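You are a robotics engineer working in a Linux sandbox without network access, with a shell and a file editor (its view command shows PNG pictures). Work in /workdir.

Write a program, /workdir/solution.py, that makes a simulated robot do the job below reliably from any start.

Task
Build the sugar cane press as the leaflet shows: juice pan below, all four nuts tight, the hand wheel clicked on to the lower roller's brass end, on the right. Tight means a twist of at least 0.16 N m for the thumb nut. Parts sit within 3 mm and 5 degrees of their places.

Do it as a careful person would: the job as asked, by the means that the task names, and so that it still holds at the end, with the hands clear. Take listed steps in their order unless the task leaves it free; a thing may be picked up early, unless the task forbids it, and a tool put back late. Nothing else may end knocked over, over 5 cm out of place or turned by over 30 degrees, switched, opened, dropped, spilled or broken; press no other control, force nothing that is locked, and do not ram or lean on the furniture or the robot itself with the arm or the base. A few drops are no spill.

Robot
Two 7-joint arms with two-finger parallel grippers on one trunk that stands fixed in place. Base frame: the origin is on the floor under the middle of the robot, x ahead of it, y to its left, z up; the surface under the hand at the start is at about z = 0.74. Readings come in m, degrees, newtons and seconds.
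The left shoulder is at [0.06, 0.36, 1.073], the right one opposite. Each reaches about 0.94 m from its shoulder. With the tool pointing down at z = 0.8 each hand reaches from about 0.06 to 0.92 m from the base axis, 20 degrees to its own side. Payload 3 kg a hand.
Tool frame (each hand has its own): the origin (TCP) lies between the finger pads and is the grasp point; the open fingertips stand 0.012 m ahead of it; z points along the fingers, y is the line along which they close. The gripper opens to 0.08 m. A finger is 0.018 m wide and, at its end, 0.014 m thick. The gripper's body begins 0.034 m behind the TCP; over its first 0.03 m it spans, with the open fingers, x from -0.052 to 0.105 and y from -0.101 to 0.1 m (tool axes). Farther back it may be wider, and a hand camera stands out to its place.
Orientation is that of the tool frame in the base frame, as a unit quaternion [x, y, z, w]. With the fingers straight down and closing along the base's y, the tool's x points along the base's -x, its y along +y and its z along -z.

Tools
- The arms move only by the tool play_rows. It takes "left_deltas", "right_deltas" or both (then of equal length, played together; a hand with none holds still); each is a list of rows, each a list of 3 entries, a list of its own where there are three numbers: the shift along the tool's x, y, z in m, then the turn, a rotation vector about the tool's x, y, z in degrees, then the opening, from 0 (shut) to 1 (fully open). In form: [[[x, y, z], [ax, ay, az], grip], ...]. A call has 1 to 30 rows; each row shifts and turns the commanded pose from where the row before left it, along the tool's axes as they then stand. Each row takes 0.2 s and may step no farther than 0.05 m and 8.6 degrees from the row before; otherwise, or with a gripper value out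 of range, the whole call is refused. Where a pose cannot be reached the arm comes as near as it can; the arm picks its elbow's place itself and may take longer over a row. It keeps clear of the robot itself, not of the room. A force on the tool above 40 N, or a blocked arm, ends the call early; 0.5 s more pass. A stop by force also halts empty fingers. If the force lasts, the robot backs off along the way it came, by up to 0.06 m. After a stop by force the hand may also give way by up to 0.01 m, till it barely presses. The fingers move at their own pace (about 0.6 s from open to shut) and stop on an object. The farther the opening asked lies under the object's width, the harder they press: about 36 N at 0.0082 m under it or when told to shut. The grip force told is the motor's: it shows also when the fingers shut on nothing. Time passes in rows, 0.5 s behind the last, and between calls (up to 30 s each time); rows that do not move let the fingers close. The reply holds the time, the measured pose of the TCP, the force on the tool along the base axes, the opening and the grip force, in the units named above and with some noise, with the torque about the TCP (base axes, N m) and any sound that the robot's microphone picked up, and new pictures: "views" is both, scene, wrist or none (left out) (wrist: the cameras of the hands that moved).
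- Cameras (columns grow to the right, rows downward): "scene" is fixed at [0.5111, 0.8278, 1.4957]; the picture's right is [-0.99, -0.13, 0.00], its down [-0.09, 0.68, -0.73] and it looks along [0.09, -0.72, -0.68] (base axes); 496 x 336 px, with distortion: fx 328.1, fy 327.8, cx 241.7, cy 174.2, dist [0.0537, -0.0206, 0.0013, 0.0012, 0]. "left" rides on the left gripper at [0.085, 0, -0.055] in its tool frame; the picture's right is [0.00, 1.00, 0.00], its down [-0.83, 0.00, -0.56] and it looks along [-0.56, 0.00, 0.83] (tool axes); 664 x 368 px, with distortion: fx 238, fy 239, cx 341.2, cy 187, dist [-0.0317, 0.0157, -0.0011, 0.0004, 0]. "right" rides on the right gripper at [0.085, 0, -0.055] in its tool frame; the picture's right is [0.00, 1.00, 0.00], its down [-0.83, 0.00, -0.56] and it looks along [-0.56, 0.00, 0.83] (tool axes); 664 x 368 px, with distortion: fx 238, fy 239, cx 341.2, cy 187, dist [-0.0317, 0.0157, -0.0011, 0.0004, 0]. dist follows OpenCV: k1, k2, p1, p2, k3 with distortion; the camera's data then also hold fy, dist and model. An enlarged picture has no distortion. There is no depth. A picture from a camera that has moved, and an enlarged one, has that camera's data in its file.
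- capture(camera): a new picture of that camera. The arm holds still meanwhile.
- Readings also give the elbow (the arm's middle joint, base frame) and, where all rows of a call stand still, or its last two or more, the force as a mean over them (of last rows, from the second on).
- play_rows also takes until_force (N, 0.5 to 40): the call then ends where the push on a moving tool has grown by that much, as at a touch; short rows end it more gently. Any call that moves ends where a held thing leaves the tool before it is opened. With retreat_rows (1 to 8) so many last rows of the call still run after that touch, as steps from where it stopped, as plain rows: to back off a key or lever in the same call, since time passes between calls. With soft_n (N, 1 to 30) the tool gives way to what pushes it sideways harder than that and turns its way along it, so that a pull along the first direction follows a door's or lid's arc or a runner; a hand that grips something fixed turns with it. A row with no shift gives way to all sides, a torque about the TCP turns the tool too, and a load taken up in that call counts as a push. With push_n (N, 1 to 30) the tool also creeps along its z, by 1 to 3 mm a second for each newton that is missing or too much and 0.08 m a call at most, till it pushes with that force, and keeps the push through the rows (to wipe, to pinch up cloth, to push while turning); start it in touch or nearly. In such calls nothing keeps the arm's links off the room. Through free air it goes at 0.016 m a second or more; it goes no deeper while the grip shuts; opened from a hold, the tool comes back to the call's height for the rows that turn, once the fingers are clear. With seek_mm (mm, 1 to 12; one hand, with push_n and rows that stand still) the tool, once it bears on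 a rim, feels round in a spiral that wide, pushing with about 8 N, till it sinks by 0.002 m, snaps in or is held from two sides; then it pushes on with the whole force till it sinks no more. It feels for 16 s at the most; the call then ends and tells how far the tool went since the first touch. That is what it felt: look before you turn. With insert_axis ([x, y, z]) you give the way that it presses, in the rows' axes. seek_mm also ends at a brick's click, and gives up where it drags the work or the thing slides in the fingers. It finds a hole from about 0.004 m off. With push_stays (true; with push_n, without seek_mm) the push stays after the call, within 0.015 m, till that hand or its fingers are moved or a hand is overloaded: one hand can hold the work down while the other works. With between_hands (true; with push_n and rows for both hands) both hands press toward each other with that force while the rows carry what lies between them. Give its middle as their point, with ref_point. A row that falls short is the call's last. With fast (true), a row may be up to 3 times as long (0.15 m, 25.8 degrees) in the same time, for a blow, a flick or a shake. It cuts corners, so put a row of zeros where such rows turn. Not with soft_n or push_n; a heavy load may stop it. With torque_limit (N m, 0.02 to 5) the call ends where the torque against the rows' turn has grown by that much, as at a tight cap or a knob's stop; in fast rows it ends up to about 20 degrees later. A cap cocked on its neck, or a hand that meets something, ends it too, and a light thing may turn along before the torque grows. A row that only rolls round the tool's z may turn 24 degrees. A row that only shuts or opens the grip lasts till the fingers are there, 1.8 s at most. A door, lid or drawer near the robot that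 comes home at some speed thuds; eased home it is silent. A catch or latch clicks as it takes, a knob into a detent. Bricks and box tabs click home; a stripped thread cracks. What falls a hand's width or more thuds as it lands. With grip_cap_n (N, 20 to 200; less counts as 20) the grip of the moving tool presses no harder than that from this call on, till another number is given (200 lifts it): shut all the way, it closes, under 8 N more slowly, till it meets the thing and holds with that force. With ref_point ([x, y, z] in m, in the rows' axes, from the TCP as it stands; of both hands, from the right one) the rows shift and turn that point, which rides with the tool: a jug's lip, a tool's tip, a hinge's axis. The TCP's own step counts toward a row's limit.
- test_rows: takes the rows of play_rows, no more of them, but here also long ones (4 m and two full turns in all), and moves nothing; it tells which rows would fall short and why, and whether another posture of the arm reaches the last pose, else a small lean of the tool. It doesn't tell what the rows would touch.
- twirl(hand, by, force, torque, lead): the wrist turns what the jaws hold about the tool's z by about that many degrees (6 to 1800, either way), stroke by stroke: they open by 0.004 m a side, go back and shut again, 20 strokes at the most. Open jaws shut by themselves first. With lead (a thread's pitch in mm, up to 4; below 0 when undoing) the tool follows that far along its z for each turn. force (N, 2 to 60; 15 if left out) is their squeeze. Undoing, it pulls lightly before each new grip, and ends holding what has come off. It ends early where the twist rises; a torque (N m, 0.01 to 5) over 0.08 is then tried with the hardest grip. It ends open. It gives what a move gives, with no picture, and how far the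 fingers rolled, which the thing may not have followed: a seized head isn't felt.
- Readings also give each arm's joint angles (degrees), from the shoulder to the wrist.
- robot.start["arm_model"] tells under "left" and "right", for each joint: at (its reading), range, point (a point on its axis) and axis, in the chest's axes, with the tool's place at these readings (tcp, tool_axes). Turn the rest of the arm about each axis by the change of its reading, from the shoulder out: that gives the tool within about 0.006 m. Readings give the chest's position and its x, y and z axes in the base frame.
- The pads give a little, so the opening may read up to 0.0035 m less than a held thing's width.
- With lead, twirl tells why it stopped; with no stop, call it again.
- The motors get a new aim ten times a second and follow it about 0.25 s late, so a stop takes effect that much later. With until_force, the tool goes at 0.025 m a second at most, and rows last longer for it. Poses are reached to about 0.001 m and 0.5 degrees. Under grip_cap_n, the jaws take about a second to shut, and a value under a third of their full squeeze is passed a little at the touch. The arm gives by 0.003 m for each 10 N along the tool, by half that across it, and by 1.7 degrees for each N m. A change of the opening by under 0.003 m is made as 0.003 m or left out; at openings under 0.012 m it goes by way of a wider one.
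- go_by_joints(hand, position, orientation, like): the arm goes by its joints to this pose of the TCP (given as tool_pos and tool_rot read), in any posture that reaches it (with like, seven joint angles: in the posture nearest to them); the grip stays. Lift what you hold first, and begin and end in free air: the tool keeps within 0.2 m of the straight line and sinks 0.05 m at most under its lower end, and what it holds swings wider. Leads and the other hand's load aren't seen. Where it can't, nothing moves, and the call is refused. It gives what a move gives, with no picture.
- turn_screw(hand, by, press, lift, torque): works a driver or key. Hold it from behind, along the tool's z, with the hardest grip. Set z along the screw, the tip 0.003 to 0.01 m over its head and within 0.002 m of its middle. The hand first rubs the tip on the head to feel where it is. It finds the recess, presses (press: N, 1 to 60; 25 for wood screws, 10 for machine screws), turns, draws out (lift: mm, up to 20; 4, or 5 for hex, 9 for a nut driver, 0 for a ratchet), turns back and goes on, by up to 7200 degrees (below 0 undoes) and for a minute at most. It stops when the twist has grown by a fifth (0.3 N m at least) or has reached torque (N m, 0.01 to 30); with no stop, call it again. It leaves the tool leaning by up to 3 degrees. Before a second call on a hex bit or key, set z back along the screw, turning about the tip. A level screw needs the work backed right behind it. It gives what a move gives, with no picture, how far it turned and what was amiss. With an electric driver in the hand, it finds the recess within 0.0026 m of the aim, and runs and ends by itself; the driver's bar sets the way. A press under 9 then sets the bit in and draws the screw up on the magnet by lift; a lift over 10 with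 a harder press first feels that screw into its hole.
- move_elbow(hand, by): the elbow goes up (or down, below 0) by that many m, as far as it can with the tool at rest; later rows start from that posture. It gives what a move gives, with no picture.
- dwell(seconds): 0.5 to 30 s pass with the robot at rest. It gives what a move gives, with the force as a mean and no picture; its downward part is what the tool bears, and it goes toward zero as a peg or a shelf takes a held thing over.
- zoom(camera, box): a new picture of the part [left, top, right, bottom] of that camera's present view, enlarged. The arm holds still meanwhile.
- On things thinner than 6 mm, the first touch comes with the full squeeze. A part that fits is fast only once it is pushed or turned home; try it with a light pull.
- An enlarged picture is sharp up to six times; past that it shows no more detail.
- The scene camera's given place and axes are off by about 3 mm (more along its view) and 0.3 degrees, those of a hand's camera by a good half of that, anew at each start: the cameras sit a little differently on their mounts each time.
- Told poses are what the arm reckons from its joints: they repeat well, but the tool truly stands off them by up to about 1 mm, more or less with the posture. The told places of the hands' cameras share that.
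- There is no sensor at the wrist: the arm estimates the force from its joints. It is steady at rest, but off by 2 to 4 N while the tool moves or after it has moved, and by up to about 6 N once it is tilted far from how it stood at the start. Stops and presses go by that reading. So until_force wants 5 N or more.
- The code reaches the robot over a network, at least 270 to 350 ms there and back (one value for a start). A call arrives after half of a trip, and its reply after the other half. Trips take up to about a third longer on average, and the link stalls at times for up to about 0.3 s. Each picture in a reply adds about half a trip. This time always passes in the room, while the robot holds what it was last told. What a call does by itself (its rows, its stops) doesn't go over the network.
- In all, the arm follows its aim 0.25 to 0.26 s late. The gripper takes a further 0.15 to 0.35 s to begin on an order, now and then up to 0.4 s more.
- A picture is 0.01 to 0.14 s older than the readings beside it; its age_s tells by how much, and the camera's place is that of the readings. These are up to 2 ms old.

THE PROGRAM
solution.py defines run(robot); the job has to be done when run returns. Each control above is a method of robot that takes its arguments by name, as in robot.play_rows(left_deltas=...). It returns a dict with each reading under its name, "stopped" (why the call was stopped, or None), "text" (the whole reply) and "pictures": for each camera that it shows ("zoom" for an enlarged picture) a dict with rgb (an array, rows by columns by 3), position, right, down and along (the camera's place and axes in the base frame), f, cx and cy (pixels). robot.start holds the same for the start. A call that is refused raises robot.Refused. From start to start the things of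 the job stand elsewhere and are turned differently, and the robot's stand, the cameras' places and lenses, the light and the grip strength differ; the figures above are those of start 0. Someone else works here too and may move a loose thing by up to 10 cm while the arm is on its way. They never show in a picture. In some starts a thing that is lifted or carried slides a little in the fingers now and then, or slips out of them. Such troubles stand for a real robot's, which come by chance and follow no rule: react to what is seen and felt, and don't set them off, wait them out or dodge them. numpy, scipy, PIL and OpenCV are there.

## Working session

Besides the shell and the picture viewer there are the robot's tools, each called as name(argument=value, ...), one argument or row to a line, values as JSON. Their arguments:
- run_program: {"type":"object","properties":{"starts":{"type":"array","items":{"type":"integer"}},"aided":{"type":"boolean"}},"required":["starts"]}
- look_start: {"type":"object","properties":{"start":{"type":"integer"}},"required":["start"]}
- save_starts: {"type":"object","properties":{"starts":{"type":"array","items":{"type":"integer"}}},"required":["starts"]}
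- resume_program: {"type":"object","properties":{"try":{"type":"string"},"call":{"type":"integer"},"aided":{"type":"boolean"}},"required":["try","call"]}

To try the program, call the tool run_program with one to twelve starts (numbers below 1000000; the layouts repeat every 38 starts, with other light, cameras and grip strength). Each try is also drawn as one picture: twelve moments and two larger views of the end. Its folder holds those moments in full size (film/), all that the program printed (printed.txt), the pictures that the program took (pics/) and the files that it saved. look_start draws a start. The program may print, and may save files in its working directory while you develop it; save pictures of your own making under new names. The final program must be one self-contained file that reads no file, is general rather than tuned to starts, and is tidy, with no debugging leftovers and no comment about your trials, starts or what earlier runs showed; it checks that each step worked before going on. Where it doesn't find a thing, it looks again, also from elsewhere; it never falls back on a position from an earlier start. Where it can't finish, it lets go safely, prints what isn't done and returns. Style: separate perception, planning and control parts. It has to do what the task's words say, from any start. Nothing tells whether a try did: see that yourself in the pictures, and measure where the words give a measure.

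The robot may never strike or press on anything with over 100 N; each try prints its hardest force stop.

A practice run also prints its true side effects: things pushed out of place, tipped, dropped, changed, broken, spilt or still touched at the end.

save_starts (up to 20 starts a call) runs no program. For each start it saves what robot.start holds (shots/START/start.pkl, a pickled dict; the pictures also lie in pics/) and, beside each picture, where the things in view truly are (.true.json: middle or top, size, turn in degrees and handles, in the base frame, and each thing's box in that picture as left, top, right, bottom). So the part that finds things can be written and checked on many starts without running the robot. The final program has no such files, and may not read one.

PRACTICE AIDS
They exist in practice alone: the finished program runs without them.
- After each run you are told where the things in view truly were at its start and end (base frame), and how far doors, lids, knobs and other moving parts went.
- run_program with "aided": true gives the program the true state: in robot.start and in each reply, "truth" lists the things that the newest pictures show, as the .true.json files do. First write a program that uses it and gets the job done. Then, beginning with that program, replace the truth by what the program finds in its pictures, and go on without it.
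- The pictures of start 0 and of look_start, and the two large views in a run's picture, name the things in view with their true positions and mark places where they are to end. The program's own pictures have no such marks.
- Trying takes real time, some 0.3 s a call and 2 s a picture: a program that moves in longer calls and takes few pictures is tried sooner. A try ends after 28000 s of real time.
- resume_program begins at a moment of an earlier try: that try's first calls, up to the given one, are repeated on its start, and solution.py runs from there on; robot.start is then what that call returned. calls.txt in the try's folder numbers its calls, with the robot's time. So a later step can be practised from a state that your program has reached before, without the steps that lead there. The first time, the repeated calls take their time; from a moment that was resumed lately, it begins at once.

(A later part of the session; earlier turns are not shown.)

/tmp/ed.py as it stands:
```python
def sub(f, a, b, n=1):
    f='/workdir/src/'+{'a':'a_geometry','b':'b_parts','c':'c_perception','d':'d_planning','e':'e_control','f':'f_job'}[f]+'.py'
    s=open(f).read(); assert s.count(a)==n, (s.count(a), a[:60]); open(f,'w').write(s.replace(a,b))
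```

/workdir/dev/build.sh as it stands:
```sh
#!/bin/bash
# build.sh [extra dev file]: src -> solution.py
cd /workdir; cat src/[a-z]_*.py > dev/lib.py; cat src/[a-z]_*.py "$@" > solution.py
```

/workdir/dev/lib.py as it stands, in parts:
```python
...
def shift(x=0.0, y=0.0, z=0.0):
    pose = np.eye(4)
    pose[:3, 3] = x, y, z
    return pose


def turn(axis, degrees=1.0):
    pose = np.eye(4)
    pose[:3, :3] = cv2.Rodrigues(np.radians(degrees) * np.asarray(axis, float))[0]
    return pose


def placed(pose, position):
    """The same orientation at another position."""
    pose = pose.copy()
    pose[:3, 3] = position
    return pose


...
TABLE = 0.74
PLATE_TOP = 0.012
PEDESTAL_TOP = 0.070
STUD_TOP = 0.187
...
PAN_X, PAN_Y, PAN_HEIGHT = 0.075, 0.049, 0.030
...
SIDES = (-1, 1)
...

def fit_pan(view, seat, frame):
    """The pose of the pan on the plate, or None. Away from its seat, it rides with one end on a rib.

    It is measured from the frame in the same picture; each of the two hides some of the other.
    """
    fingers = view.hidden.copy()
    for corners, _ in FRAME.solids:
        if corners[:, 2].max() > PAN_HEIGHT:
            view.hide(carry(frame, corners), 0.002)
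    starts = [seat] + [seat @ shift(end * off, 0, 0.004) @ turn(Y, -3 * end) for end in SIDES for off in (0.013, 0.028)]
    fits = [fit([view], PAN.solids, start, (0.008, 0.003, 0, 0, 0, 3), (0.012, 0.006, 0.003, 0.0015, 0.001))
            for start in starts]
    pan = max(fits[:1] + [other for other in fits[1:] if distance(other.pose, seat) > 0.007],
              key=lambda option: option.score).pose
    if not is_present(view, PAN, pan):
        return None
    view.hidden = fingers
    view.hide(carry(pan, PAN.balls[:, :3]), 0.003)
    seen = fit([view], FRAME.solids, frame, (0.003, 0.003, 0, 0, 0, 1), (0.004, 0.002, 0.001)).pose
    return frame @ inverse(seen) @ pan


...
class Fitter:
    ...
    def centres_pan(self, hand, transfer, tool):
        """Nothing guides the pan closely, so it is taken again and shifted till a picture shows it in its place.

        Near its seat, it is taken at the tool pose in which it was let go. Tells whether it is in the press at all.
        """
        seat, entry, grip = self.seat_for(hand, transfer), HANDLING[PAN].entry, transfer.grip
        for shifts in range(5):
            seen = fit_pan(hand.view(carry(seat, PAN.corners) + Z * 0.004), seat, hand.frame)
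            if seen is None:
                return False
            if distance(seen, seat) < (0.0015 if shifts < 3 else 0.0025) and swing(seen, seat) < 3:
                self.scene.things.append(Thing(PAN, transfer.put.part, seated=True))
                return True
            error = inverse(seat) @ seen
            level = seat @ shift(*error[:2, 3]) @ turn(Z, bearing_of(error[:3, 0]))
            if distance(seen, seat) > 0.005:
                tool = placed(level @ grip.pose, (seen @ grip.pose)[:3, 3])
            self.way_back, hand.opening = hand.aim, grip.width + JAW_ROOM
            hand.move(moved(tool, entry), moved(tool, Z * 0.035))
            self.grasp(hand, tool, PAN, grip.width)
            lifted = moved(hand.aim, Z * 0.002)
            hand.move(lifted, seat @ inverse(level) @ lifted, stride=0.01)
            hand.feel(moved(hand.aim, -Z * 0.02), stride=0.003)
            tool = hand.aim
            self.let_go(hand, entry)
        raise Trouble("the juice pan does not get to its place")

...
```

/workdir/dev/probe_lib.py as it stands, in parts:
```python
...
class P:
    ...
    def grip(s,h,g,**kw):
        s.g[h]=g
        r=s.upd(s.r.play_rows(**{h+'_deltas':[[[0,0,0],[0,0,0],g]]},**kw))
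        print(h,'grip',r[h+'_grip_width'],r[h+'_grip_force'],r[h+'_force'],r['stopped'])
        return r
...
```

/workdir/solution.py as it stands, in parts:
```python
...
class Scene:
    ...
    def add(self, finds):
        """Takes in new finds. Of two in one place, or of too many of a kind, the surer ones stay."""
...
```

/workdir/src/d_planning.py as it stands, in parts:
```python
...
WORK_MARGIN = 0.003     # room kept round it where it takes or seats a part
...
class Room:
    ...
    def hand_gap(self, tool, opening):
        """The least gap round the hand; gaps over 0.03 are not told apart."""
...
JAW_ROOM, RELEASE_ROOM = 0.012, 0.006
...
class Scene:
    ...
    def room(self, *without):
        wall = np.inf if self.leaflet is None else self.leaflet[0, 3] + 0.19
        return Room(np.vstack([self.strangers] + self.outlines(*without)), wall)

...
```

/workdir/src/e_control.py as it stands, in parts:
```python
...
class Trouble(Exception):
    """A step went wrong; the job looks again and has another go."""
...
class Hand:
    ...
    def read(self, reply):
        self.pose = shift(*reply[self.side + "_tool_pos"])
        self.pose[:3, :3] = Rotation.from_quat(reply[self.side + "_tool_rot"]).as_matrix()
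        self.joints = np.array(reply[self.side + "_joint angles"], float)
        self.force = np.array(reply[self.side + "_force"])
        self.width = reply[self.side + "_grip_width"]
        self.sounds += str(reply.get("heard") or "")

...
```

```bash
cd /workdir; cat > /tmp/e1.py <<'E'
exec(open('/tmp/ed.py').read())
sub('c','''    starts = [seat] + [seat @ shift(end * off, 0, 0.004) @ turn(Y, -3 * end) for end in SIDES for off in (0.013, 0.028)]
''','''    starts = [seat] + [on_rib(seat, end * off) for end in SIDES for off in np.arange(0.013, 0.08, 0.0155)]
''')
sub('c','''def fit_pan(view, seat, frame):
    """The pose of the pan on the plate, or None. Away from its seat, it rides with one end on a rib.
''','''def on_rib(seat, off):
    """The pose of a pan that lies that far along x from its seat, and so rides with one end on a rib of the plate."""
    slope = RIB_HEIGHT / (2 * PAN_X - abs(off))
    return seat @ shift(off, 0, slope * PAN_X) @ turn(Y, -np.sign(off) * np.degrees(slope))


def fit_pan(view, seat, frame):
    """The pose of the pan on the plate, or None.
''')
sub('b','''PLATE_TOP = 0.012
''','''PLATE_TOP, RIB_HEIGHT = 0.012, 0.007
''')
sub('f','''                tool = placed(level @ grip.pose, (seen @ grip.pose)[:3, 3])
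''','''                tool = placed(level @ grip.pose, (seen @ grip.pose)[:3, 3])
                if self.scene.room().hand_gap(tool, grip.width + JAW_ROOM) < WORK_MARGIN / 3:
                    raise Trouble("there is no room to take the juice pan again")
''')
E
python /tmp/e1.py; python dev/wrap.py; cat dev/resume.sh; grep -n "PAN" src/d_planning.py; grep -n "def hand_gap" -B3 -A22 src/d_planning.py; cat src/e_control.py
```

```text
#!/bin/bash
# resume.sh state.pkl  < body of run(robot) using job, robot
cd /workdir
{ cat dev/hooks.py; python - "$1" <<'PY'
import sys,base64,zlib
print("STATE="+repr(base64.b64encode(zlib.compress(open(sys.argv[1],'rb').read())).decode()))
print("def run(robot):\n    robot=Spy(robot); job=revive(zlib.decompress(base64.b64decode(STATE))); watch()\n    L,R=job.hands.both['left'],job.hands.both['right']")
PY
sed 's/^/    /'; } > /tmp/y.py
dev/build.sh /tmp/y.py; python -c "import solution"; ls -la solution.py
324:    pinch = PAN_HEIGHT / 2 - 0.008
325:    grips = [Grip(shift(0.001 - PAN_X, along, pinch) @ pointing(side * 90, tilt),
328:    grips += [Grip(shift(along, side * (PAN_Y - 0.001), pinch) @ pointing(180, tilt), 0.002, 0.5 + abs(tilt) / 60)
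330:    return Handling(grips, [UPRIGHT, turn(Z, 180)], [shift(z=PLATE_TOP + PAN_HEIGHT / 2)],
331:                    entry=Z * 0.19, lays=PAN.rests)
366:    PAN: pan_handling(),
152-        """The balls round a point, in the axes of the pose."""
153-        return carry_balls(inverse(pose), self.balls[self.tree.query_ball_point(carry(pose, centre), radius)])
154-
155:    def hand_gap(self, tool, opening):
156-        """The least gap round the hand; gaps over 0.03 are not told apart."""
157-        boxes, body, tips = hand_shape(opening)
158-        balls = self.near(tool, (0, 0, -0.11), 0.20)
159-        balls = balls[(balls[:, 2] < 0.045) & (np.abs(balls[:, 0] - 0.03) < 0.115) & (np.abs(balls[:, 1]) < 0.135)]
160-        body, tips = carry(tool, body), carry(tool, tips)
161-        gap = min(0.03, body[:, 2].min() - TABLE, (tips[:, 2].min() - TABLE) * 2.5, self.wall - body[:, 0].max())
162-        if len(balls) == 0:
163-            return gap
164-        return min(gap, box_gap(balls, boxes), *(rod_gap(balls, *limits) for limits in HAND_RODS))
165-
166-    def wrist_gap(self, posture):
167-        elbow, wrist, flange = posture.points[3], posture.points[4], carry(posture.tool, (0, 0, -FLANGE))
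168-        motor, housing = wrist - 0.045 * posture.axes[5], wrist + 0.08 * posture.axes[5]
169-        rods = (wrist, flange, 0.056), (motor, housing, 0.056), (housing, elbow, 0.056), (wrist, elbow, 0.075)
170-        balls = self.near(np.eye(4), wrist, 0.3)
171-        return min(*(rod_gap(balls, *limits) for limits in rods),
172-                   min(wrist[2], housing[2]) - 0.08 - TABLE, self.wall - wrist[0] - 0.07)
173-
174-    def part_gap(self, kind, pose):
175-        """The gap round the box that encloses a part; the table is left out."""
176-        centres, radii = kind.balls[:, :3], kind.balls[:, 3:]
177-        limits = np.column_stack([(centres - radii).min(axis=0), (centres + radii).max(axis=0)])


# ============================================================================
# Control
# ============================================================================

FULL_OPENING = 0.08
EMPTY = 0.0012    # shut fingers that read less than this hold nothing
TOUCH = 7.0       # newtons at which a careful move stops
OPEN_AIR = 1.04   # the height above which the arm may swing freely


class Trouble(Exception):
    """A step went wrong; the job looks again and has another go."""


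class Slip(Trouble):
    """A part slipped in the fingers or out of them, which says nothing against the plan."""


def rows_through(poses, opening):
    steps = [inverse(last) @ pose for last, pose in zip(poses, poses[1:])]
    grip = float(np.clip(opening / FULL_OPENING, 0, 1))
    return [[step[:3, 3].tolist(), rotation_vector(step).tolist(), grip] for step in steps]


class Hand:
    """Drives one arm with its gripper and its camera."""

    def __init__(self, robot, side, arm):
        self.robot, self.side, self.arm = robot, side, arm
        self.lens = robot.start["pictures"][side]
        self.sounds = ""
        self.read(robot.start)
        self.aim = self.pose            # the pose that the motors were last told
        self.opening = self.width       # as last asked for
        self.load = None
        self.correction = np.eye(4)     # from the camera's told place to its true one
        self.wood = None                # the table's tone in this camera
        self.frame = None               # the frame's pose as this hand sees it

    def read(self, reply):
        self.pose = shift(*reply[self.side + "_tool_pos"])
        self.pose[:3, :3] = Rotation.from_quat(reply[self.side + "_tool_rot"]).as_matrix()
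        self.joints = np.array(reply[self.side + "_joint angles"], float)
        self.force = np.array(reply[self.side + "_force"])
        self.width = reply[self.side + "_grip_width"]
        self.sounds += str(reply.get("heard") or "")

    def order(self, control, **arguments):
        """Calls one of the robot's controls and checks the hold; tells why the call was stopped, if it was."""
        try:
            reply = control(**arguments)
        except self.robot.Refused as refusal:
            raise Trouble(f"the robot refused an order: {refusal}") from None
        self.read(reply)
        load = self.load
        if load and abs(self.width - load.width) > min(0.005, load.width / 2):
            self.aim, self.load = self.pose, replace(load, width=self.width) if self.width > EMPTY else None
            raise Slip(f"the {load.kind.name} slipped")
        return reply["stopped"] or ""

    def send_rows(self, poses, **options):
        return self.order(self.robot.play_rows,
                          **{self.side + "_deltas": rows_through([self.aim] + poses, self.opening)}, **options)

    # ---- Moving ----

    def play(self, poses, **options):
        """Goes through the poses; tells why it stopped early, if it did."""
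        strides = []
        for last, pose in zip([self.aim] + poses, poses):
            count = 1 + int(max(distance(last, pose) / 0.047, swing(last, pose) / 8.3))
            strides += [blend(last, pose, (index + 1) / count) for index in range(count)]
        while strides:
            batch, strides = strides[:30], strides[30:]
            stopped = self.send_rows(batch, **options)
            if stopped or distance(batch[-1], self.pose) > 0.008 or swing(batch[-1], self.pose) > 3:
                self.aim = self.pose
                return stopped or "it fell short"
            # The readings scatter round the aim, so they correct it only by a part.
            self.aim = batch[-1] if strides else blend(batch[-1], self.pose, 0.2)
        return ""

    def run_through(self, poses):
        stopped = self.play(poses)
        if stopped:
            raise Trouble(f"the {self.side} hand did not get through: {stopped}")

    def move(self, *poses, stride=0.03):
        """Goes in straight lines from pose to pose, with a halt at each corner."""
        legs = [glide(start, end, stride=stride)[1::2] + [end] for start, end in zip((self.aim,) + poses, poses)]
        self.run_through([pose for leg in legs for pose in leg][:-1])

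    def feel(self, pose, force=TOUCH, stride=0.005):
        """Moves slowly toward a pose; tells whether it touched something on the way."""
        return bool(self.play(glide(self.aim, pose, stride=stride)[1::2], until_force=force))

    def nudge(self, step):
        """Shifts the aim by a small step, whether or not the tool can follow; the arm's give makes a force of it."""
        poses = [moved(self.aim, step * part / 3) for part in (1, 2, 3)]
        self.aim = self.pose if self.send_rows(poses) else poses[-1]

    def seek(self, direction, reach):
        """Presses lightly that way and feels round for a hole."""
        self.send_rows([self.aim] * 5, push_n=7, seek_mm=1000 * reach,
                       insert_axis=(direction @ self.pose[:3, :3]).tolist())
        self.aim = self.pose

    def set_opening(self, opening):
        self.opening = opening
        self.play([self.aim])

    def rest(self):
        self.order(self.robot.dwell, seconds=0.5)

    def twirl(self, **options):
        stopped = self.order(self.robot.twirl, hand=self.side, **options)
        self.aim, self.opening = self.pose, self.width
        return stopped

    # ---- Going round things ----

    def take_first(self, ways):
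        """Goes along the first of the ways that the robot says it can follow; tells whether there was one."""
        for poses, _ in itertools.islice(ways, 4):
            rows = rows_through([self.aim] + poses[::-1][::len(poses) // 30 + 1][::-1], self.opening)
            if "would fall short" not in self.robot.test_rows(**{self.side + "_deltas": rows})["text"]:
                self.run_through(poses[1::2])
                return True
        return False

    def travel(self, pose, room):
        """Goes to a pose, if need be in another posture of the arm; tells whether it found a way."""
        ways = routes(self.arm, room, self.joints, self.aim, pose, max(self.width, self.opening), self.load)
        return self.take_first(ways) or self.travel_afresh(pose, room)

    def travel_afresh(self, pose, room):
        """The same by way of the open air, where the arm takes up the posture that suits the pose best."""
        arm, opening = self.arm, max(self.width, self.opening)
        goal = arm.reach_afresh(pose)
        way_back, home = next(ways_home(arm, room, goal, opening, self.load) if goal else iter(()), (None, None))
        if home is None:
            return False
        if not self.take_first(ways_home(arm, room, replace(home, joints=self.joints, tool=self.aim),
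                                         opening, self.load)):
            self.play(glide(self.aim, moved(self.aim, Z * max(OPEN_AIR + 0.02 - self.aim[2, 3], 0)))[1::2])
        if self.pose[2, 3] < OPEN_AIR:
            return False
        self.order(self.robot.go_by_joints, hand=self.side, position=home.tool[:3, 3].tolist(),
                   orientation=Rotation.from_matrix(home.tool[:3, :3]).as_quat().tolist(), like=home.joints.tolist())
        self.aim = self.pose
        return self.take_first(itertools.chain([(way_back[-2::-1] + [pose], goal)],
                                               routes(arm, room, self.joints, self.aim, pose, opening, self.load)))

    def is_cramped(self, pose, room):
        """Whether the wrist would brush something if the arm, as it stands, went on to a pose nearby."""
        posture = self.arm.reach(pose, self.joints, rounds=15)
        return posture is not None and room.wrist_gap(posture) < 0.004

    # ---- Looking ----

    def view(self, points=None):
        """A picture of all that the camera sees, or an enlarged one round the points."""
        height, width = self.lens["rgb"].shape[:2]
        limits = np.array([0, 0, width, height])
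        if points is not None:
            local = carry(inverse(self.pose @ CAMERA), points)
            pixels = local[:, :2] / np.maximum(local[:, 2:], 0.01) * self.lens["f"] + (self.lens["cx"], self.lens["cy"])
            pixels = np.clip(pixels, 0, (width, height))
            middle = (pixels.max(axis=0) + pixels.min(axis=0)) / 2
            half = np.maximum(np.ptp(pixels, axis=0) / 2 + 18, 55)
            limits = np.clip(np.concatenate([middle - half, middle + half]), 0, (width, height) * 2)
        picture = self.robot.zoom(camera=self.side, box=[int(limit) for limit in limits])["pictures"]["zoom"]
        if self.wood is None:
            self.wood = table_tone(picture["rgb"])
        return View(picture, self.correction, self.wood, self.width)
```

```bash
cd /workdir; export OMP_NUM_THREADS=1; echo "finish(job, 1)" | dev/resume.sh runs/050_start417/state_055_trouble.pkl; sed -n 53,57p runs/050_start417/calls.txt | cut -c1-120
```

```text
-rw-r--r-- 1 agent agent 153244 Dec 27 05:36 solution.py
53 101.8 s play_rows
54 103.4 s play_rows
55 107.8 s play_rows
56 108.5 s test_rows
57 110.3 s play_rows
```

resume_program(
  try="runs/050_start417",
  call=55,
  aided=true,
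)

```text
start 417: the program ran to its end; ended at 147 s after 21 calls; force stops 0; side effects: none; picture: runs/051_start417/film.png
truly, at the start (base frame, m): juice pan middle [0.702, -0.186, 0.755], turned -163.0 degrees; bottom bearing middle [0.731, 0.392, 0.751], turned -102.0 degrees; bottom bearing middle [0.469, 0.374, 0.751], turned -172.0 degrees; spacer bearing middle [0.465, 0.165, 0.765], turned 146.0 degrees; spacer bearing middle [0.748, 0.287, 0.765], turned -10.0 degrees; clamp bearing middle [0.625, 0.52, 0.756], turned 106.0 degrees; clamp bearing middle [0.517, -0.009, 0.756], turned -122.0 degrees; drive roller middle [0.545, 0.36, 0.77], turned 178.0 degrees; plain roller middle [0.625, 0.37, 0.77], turned 178.0 degrees; thumb nut middle [0.635, -0.027, 0.748], turned -2.0 degrees; thumb nut middle [0.448, 0.068, 0.748], turned -112.0 degrees; thumb nut middle [0.588, -0.067, 0.748], turned -83.0 degrees; thumb nut middle [0.522, -0.122, 0.748], turned 119.0 degrees; hand wheel middle [0.728, -0.033, 0.805], turned 90.0 degrees; roller rest middle [0.583, 0.372, 0.748], turned -92.0 degrees
truly, at the end (base frame, m): juice pan middle [0.657, 0.141, 0.767], turned 90.0 degrees; bottom bearing middle [0.731, 0.392, 0.751], turned -102.0 degrees; bottom bearing middle [0.469, 0.374, 0.751], turned -172.0 degrees; spacer bearing middle [0.465, 0.165, 0.765], turned 146.0 degrees; spacer bearing middle [0.748, 0.287, 0.765], turned -10.0 degrees; clamp bearing middle [0.625, 0.52, 0.756], turned 106.0 degrees; clamp bearing middle [0.517, -0.009, 0.756], turned -122.0 degrees; drive roller middle [0.545, 0.36, 0.77], turned 178.0 degrees; plain roller middle [0.625, 0.37, 0.77], turned 178.0 degrees; thumb nut middle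 [0.635, -0.027, 0.748], turned -2.0 degrees; thumb nut middle [0.448, 0.068, 0.748], turned -112.0 degrees; thumb nut middle [0.588, -0.067, 0.748], turned -83.0 degrees; thumb nut middle [0.522, -0.122, 0.748], turned 119.0 degrees; hand wheel middle [0.728, -0.033, 0.805], turned 90.0 degrees; clay lid middle [0.472, 0.86, 0.757], turned -90.0 degrees; clay lid middle [0.562, 0.79, 0.757], turned -90.0 degrees
76 left over []
```

```bash
cd /workdir; export OMP_NUM_THREADS=1; dev/build.sh; cp solution.py dev/solution_v5.py; python -c "import solution; print('ok')"; python dev/wrap.py; python -m pyflakes solution.py 2>&1 | head; grep -n -i "truth\|pickle\|open(\|imwrite\|start [0-9]\|trial\|debug\|sleep" solution.py; grep -n "print(" solution.py; cat src/a_geometry.py | head -40; python - <<'E'
import ast,re
s=open('/workdir/solution.py').read(); t=ast.parse(s)
names=set()
for n in ast.walk(t):
    if isinstance(n,(ast.FunctionDef,ast.ClassDef)): names.add(n.name)
for n in t.body:
    if isinstance(n,ast.Assign):
        for x in ast.walk(n):
            if isinstance(x,ast.Name) and isinstance(x.ctx,ast.Store): names.add(x.id)
print([n for n in names if len(re.findall(r'\b'+n+r'\b',s))<2])
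E
```

```text
ok
python3.13: No module named pyflakes
2411:            print(f"Trouble: {trouble}.")
2504:    print("Not fitted: " + ", ".join(kind.name for kind, _ in steps) if steps else "The press is built.")
"""Builds the sugar cane press in the order of its leaflet.

Parts of this file: geometry, perception, planning, control and the job itself.
Lengths are in metres and angles in degrees; a pose is a 4 x 4 matrix.
"""
import contextlib
import functools
import itertools
from dataclasses import dataclass, replace

import cv2
import numpy as np
from scipy.optimize import least_squares
from scipy.spatial import cKDTree
from scipy.spatial.transform import Rotation

# ============================================================================
# Geometry
# ============================================================================

X, Y, Z = np.eye(3)


def shift(x=0.0, y=0.0, z=0.0):
    pose = np.eye(4)
    pose[:3, 3] = x, y, z
    return pose


def turn(axis, degrees=1.0):
    pose = np.eye(4)
    pose[:3, :3] = cv2.Rodrigues(np.radians(degrees) * np.asarray(axis, float))[0]
    return pose


def placed(pose, position):
    """The same orientation at another position."""
    pose = pose.copy()
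    pose[:3, 3] = position
    return pose
['__post_init__']
```

```bash
cd /workdir; sed -n 366,570p src/c_perception.py
```

```text
def on_rib(seat, off):
    """The pose of a pan that lies that far along x from its seat, and so rides with one end on a rib of the plate."""
    slope = RIB_HEIGHT / (2 * PAN_X - abs(off))
    return seat @ shift(off, 0, slope * PAN_X) @ turn(Y, -np.sign(off) * np.degrees(slope))


def fit_pan(view, seat, frame):
    """The pose of the pan on the plate, or None.

    It is measured from the frame in the same picture; each of the two hides some of the other.
    """
    fingers = view.hidden.copy()
    for corners, _ in FRAME.solids:
        if corners[:, 2].max() > PAN_HEIGHT:
            view.hide(carry(frame, corners), 0.002)
    starts = [seat] + [on_rib(seat, end * off) for end in SIDES for off in np.arange(0.013, 0.08, 0.0155)]
    fits = [fit([view], PAN.solids, start, (0.008, 0.003, 0, 0, 0, 3), (0.012, 0.006, 0.003, 0.0015, 0.001))
            for start in starts]
    pan = max(fits[:1] + [other for other in fits[1:] if distance(other.pose, seat) > 0.007],
              key=lambda option: option.score).pose
    if not is_present(view, PAN, pan):
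        return None
    view.hidden = fingers
    view.hide(carry(pan, PAN.balls[:, :3]), 0.003)
    seen = fit([view], FRAME.solids, frame, (0.003, 0.003, 0, 0, 0, 1), (0.004, 0.002, 0.001)).pose
    return frame @ inverse(seen) @ pan


def confirm(view, kind, pose):
    """Fits a part near a pose on the table and checks its telling marks; gives a Thing or None."""
    pose = fit_on_table([view], kind, pose).pose
    sureness, marks = overlap(view, kind, pose), holes(view, kind, pose)
    if sureness < LEAST_OVERLAP[kind.shade]:
        return None
    if len(marks):
        contrast, face = marks[:, 0].min(), marks[:, 1].mean()
        if contrast < 0.15 or (abs(pose[2, 2]) > 0.9 and kind is (BOTTOM if face < 0.1 else CLAMP)):
            return None
    elif kind in (*BEARINGS, NUT):
        sureness /= 2
    steepness = (view.pose[2, 3] - pose[2, 3]) / distance(pose, view.pose)
    return Thing(kind, pose, sureness * in_sight(view, kind, pose) ** 4 * steepness)


def identify(view, kind, pose):
    """Tells from the brass on a rough find which roller it is and which way round a part lies."""
    if kind in ROLLERS or kind is WHEEL:
        marked = WHEEL if kind is WHEEL else DRIVE_ROLLER
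        pose = fit_on_table([view], WHEEL if kind is WHEEL else PLAIN_ROLLER, pose).pose
        ends = pose, placed(turn(Z, 180) @ pose, pose[:3, 3])
        pose = max(ends, key=lambda option: brass_share(view, marked, option))
        if brass_share(view, marked, pose) > 0.3:
            kind = marked
        elif kind is WHEEL:
            pose = max(ends, key=lambda option: option[:3, 1] @ (view.pose - option)[:3, 3])
        elif view.shows(view.project(carry(pose, [(0, side * 0.095, 0) for side in SIDES]))[0]).all():
            kind = PLAIN_ROLLER
        else:
            return None
    return confirm(view, kind, pose)


def is_present(view, kind, pose, most_frame=1.0):
    """Whether a part's colour fills what is in sight of its outline, with at most that share of the frame's green."""
    mask = silhouette(view, kind, pose) > view.hidden
    return not mask.any() or (view.shades[kind.shade][mask].mean() > 0.45
                              and view.shades["green"][mask].mean() <= most_frame)


def is_gone(view, thing):
    """Whether the view shows bare table where the thing was."""
    if in_sight(view, thing.kind, thing.pose) < 0.9:
        return False
    mask = silhouette(view, thing.kind, thing.pose) > 0
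    return view.shades["wood"][mask].mean() > 0.75 and view.shades[thing.kind.shade][mask].mean() < 0.2


def table_mask(view):
    rows, columns = np.nonzero(opened(view.shades["wood"] > 0.6, 9))
    if len(rows) < 100:
        return np.ones(view.shape, np.uint8)
    return grown(fill(np.zeros(view.shape, np.uint8), np.column_stack([columns, rows])), 6)


def rough_finds(view, kind, ground, rests):
    """Poses, the likeliest first, at which the picture may show a part of this kind on that ground."""
    options = [max((match(view, kind, seed, rest) for rest in rests), key=lambda option: option[0])
               for seed in seeds(view, kind, view.colour(kind.shade) * ground)]
    return [pose for score, pose in sorted(options, key=lambda option: -option[0])
            if score > 0.8 * LEAST_OVERLAP[kind.shade]]


def search(view, kinds):
    """All parts of these kinds that the view shows in their usual rests."""
    finds = []
    ground = table_mask(view) * (1 - view.hidden)
    for kind in kinds:
        if kind is PLAIN_ROLLER and DRIVE_ROLLER in kinds:
            continue
        for pose in rough_finds(view, kind, ground, kind.rests[:1]):
            pixel = view.project(pose[:3, 3])[0]
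            thing = view.shows(pixel)[0] and ground[int(pixel[0, 1]), int(pixel[0, 0])] and identify(view, kind, pose)
            if thing:
                finds.append(thing)
                covered = silhouette(view, thing.kind, thing.pose, shades=(kind.shade, "brass"))
                ground = ground * (1 - grown(covered, 4 if kind is WHEEL else 2))
    return finds


def evidence(view, kind, pose):
    """How much of a picture a pose explains: its colour under the silhouette, its holes, its notch and its brass."""
    area = (silhouette(view, kind, pose) * (2 * view.colour(kind.shade) - 1)).sum() / view.scale(pose[:3, 3]) ** 2
    marks = np.clip(holes(view, kind, pose)[:, 0], -0.2, 0.4).sum()
    if kind in (DRIVE_ROLLER, WHEEL):
        marks += brass_share(view, kind, pose)
    if kind in BEARINGS:
        marks += 0.4 * notch_match(view, kind, pose)
    return area / (kind.size * kind.length) + 0.5 * marks


def recognise(views, kind, guess, trust):
    """Finds from close views how a part lies near a guess: in one of its rests, or leaning. Gives a Thing or None.

    trust is how much more evidence it takes to prefer another way of lying to the guessed one.
    """
    options, first, point = [(fit_on_table(views, kind, guess), -trust)], views[0], guess[:3, 3]
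    leans = resting(kind.solids, *(turn(X, angle) for angle in (30, -30, 55, -55))) if kind is WHEEL else []
    for index, rest in enumerate(kind.rests + leans):
        pose = match(first, kind, first.project(point)[0][0], rest)[1]
        for end in (0, 180):
            start = placed(turn(Z, end) @ pose, pose[:3, 3])
            if index < len(kind.rests):
                options.append((fit_on_table(views, kind, start), 0))
            if len(views) > 1:
                leaning = fit(views, kind.solids, start, (0.02,) * 3 + (15,) * 3, (0.016, 0.008, 0.004, 0.0015))
                options.append((leaning, 0.3))
    pose = max(options, key=lambda option: np.mean([evidence(view, kind, option[0].pose) for view in views])
               + option[0].score - option[1])[0].pose
    things = [thing for thing in (identify(view, kind, pose) for view in views) if thing and thing.sureness > 0.1]
    return max(things, key=lambda thing: thing.sureness, default=None)


def leaflet_foot(view, axes):
    """Points on the line where the leaflet stands on the table, in axes at the frame that are turned about as it is."""
    paper = (view.shades["grey"] > 0.6) & (view.light > -0.1) & (view.hidden == 0)
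    count, labels = cv2.connectedComponents(np.uint8(opened(paper, int(0.008 * view.scale(axes[:3, 3])) | 1)))
    best = np.zeros((0, 3))
    for label in range(1, count):
        rows, columns = np.nonzero(labels == label)
        points = carry(inverse(axes), view.on_level(np.column_stack([columns, rows]), TABLE))
        near = points[:, 0].min()
        foot = points[points[:, 0] < near + 0.045]
        if 0.12 < near < 0.32 and len(rows) > len(best) and np.ptp(foot[:, 1]) > 0.17 and abs(foot[:, 1].mean()) < 0.3:
            best = foot
    return best


def locate_leaflet(views, frame):
    """The leaflet's pose, or None where no view shows it."""
    options = []
    for heading in (0, -12, 12):
        axes = frame @ turn(Z, heading)
        feet = np.vstack([leaflet_foot(view, axes) for view in views])
        if len(feet):
            near, (left, right) = np.percentile(feet[:, 0], 15), np.percentile(feet[:, 1], [99.8, 0.2])
            options += [fit(views, LEAFLET.solids, axes @ shift(near, middle), (0.03, 0.05, 0, 0, 0, 5),
                            (0.03, 0.015, 0.006, 0.003))
                        for middle in (left - LEAFLET_WIDTH / 2, right + LEAFLET_WIDTH / 2)]
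    return max(options, key=lambda option: option.score).pose if options else None


# ---- The table itself ----------------------------------------------------------

GROUND_STEP = 0.015


def read_ground(views, frame, known):
    """Points of the table top, and balls round whatever stands on it besides the known groups of balls.

    A dark line from front to back is the gap between two tables; it does not count as table top.
    """
    xs, ys = np.arange(-0.40, 0.30, GROUND_STEP), np.arange(-0.80, 0.80, GROUND_STEP)
    points = frame[:3, 3] * (1, 1, 0) + np.array([(x, y, TABLE) for x in xs for y in ys])
    seen, bare, sound = np.zeros((3, len(points)), bool)
    for view in views:
        pixels = view.project(points)[0]
        wood = view.shades["wood"] > 0.5
        patch = np.ones((int(1.5 * GROUND_STEP * view.scale(frame[:3, 3])) | 1,) * 2, np.uint8)
        covered = np.zeros(view.shape, np.uint8)
        for balls in known:
            fill(covered, view.project(balls[:, :3])[0])
        shown = view.shows(pixels)
        bare |= shown & (view.read(np.uint8(wood), pixels) > 0)
        sound |= shown & (view.read(cv2.erode(np.uint8(wood & (view.light > -0.45)), patch), pixels) > 0)
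        seen |= shown & (view.read(grown(covered, 5), pixels) == 0)
    seen, bare, sound = (grid.reshape(len(xs), len(ys)) for grid in (seen, bare, sound))
    past_edge = np.maximum.accumulate(bare, axis=0)
    top = past_edge & np.maximum.accumulate(bare[::-1], axis=0)[::-1]
    top &= (top & seen & sound).sum(axis=0) >= 0.3 * (past_edge & seen).sum(axis=0)
    top, strange = opened(top, 5), opened(seen & ~bare & past_edge, 3)
    layers = [np.column_stack([points[strange.ravel()] + Z * height, np.full(strange.sum(), 0.012)])
              for height in (0.02, 0.05, 0.08)]
    return points[(top & ~strange).ravel()], np.vstack(layers)
```

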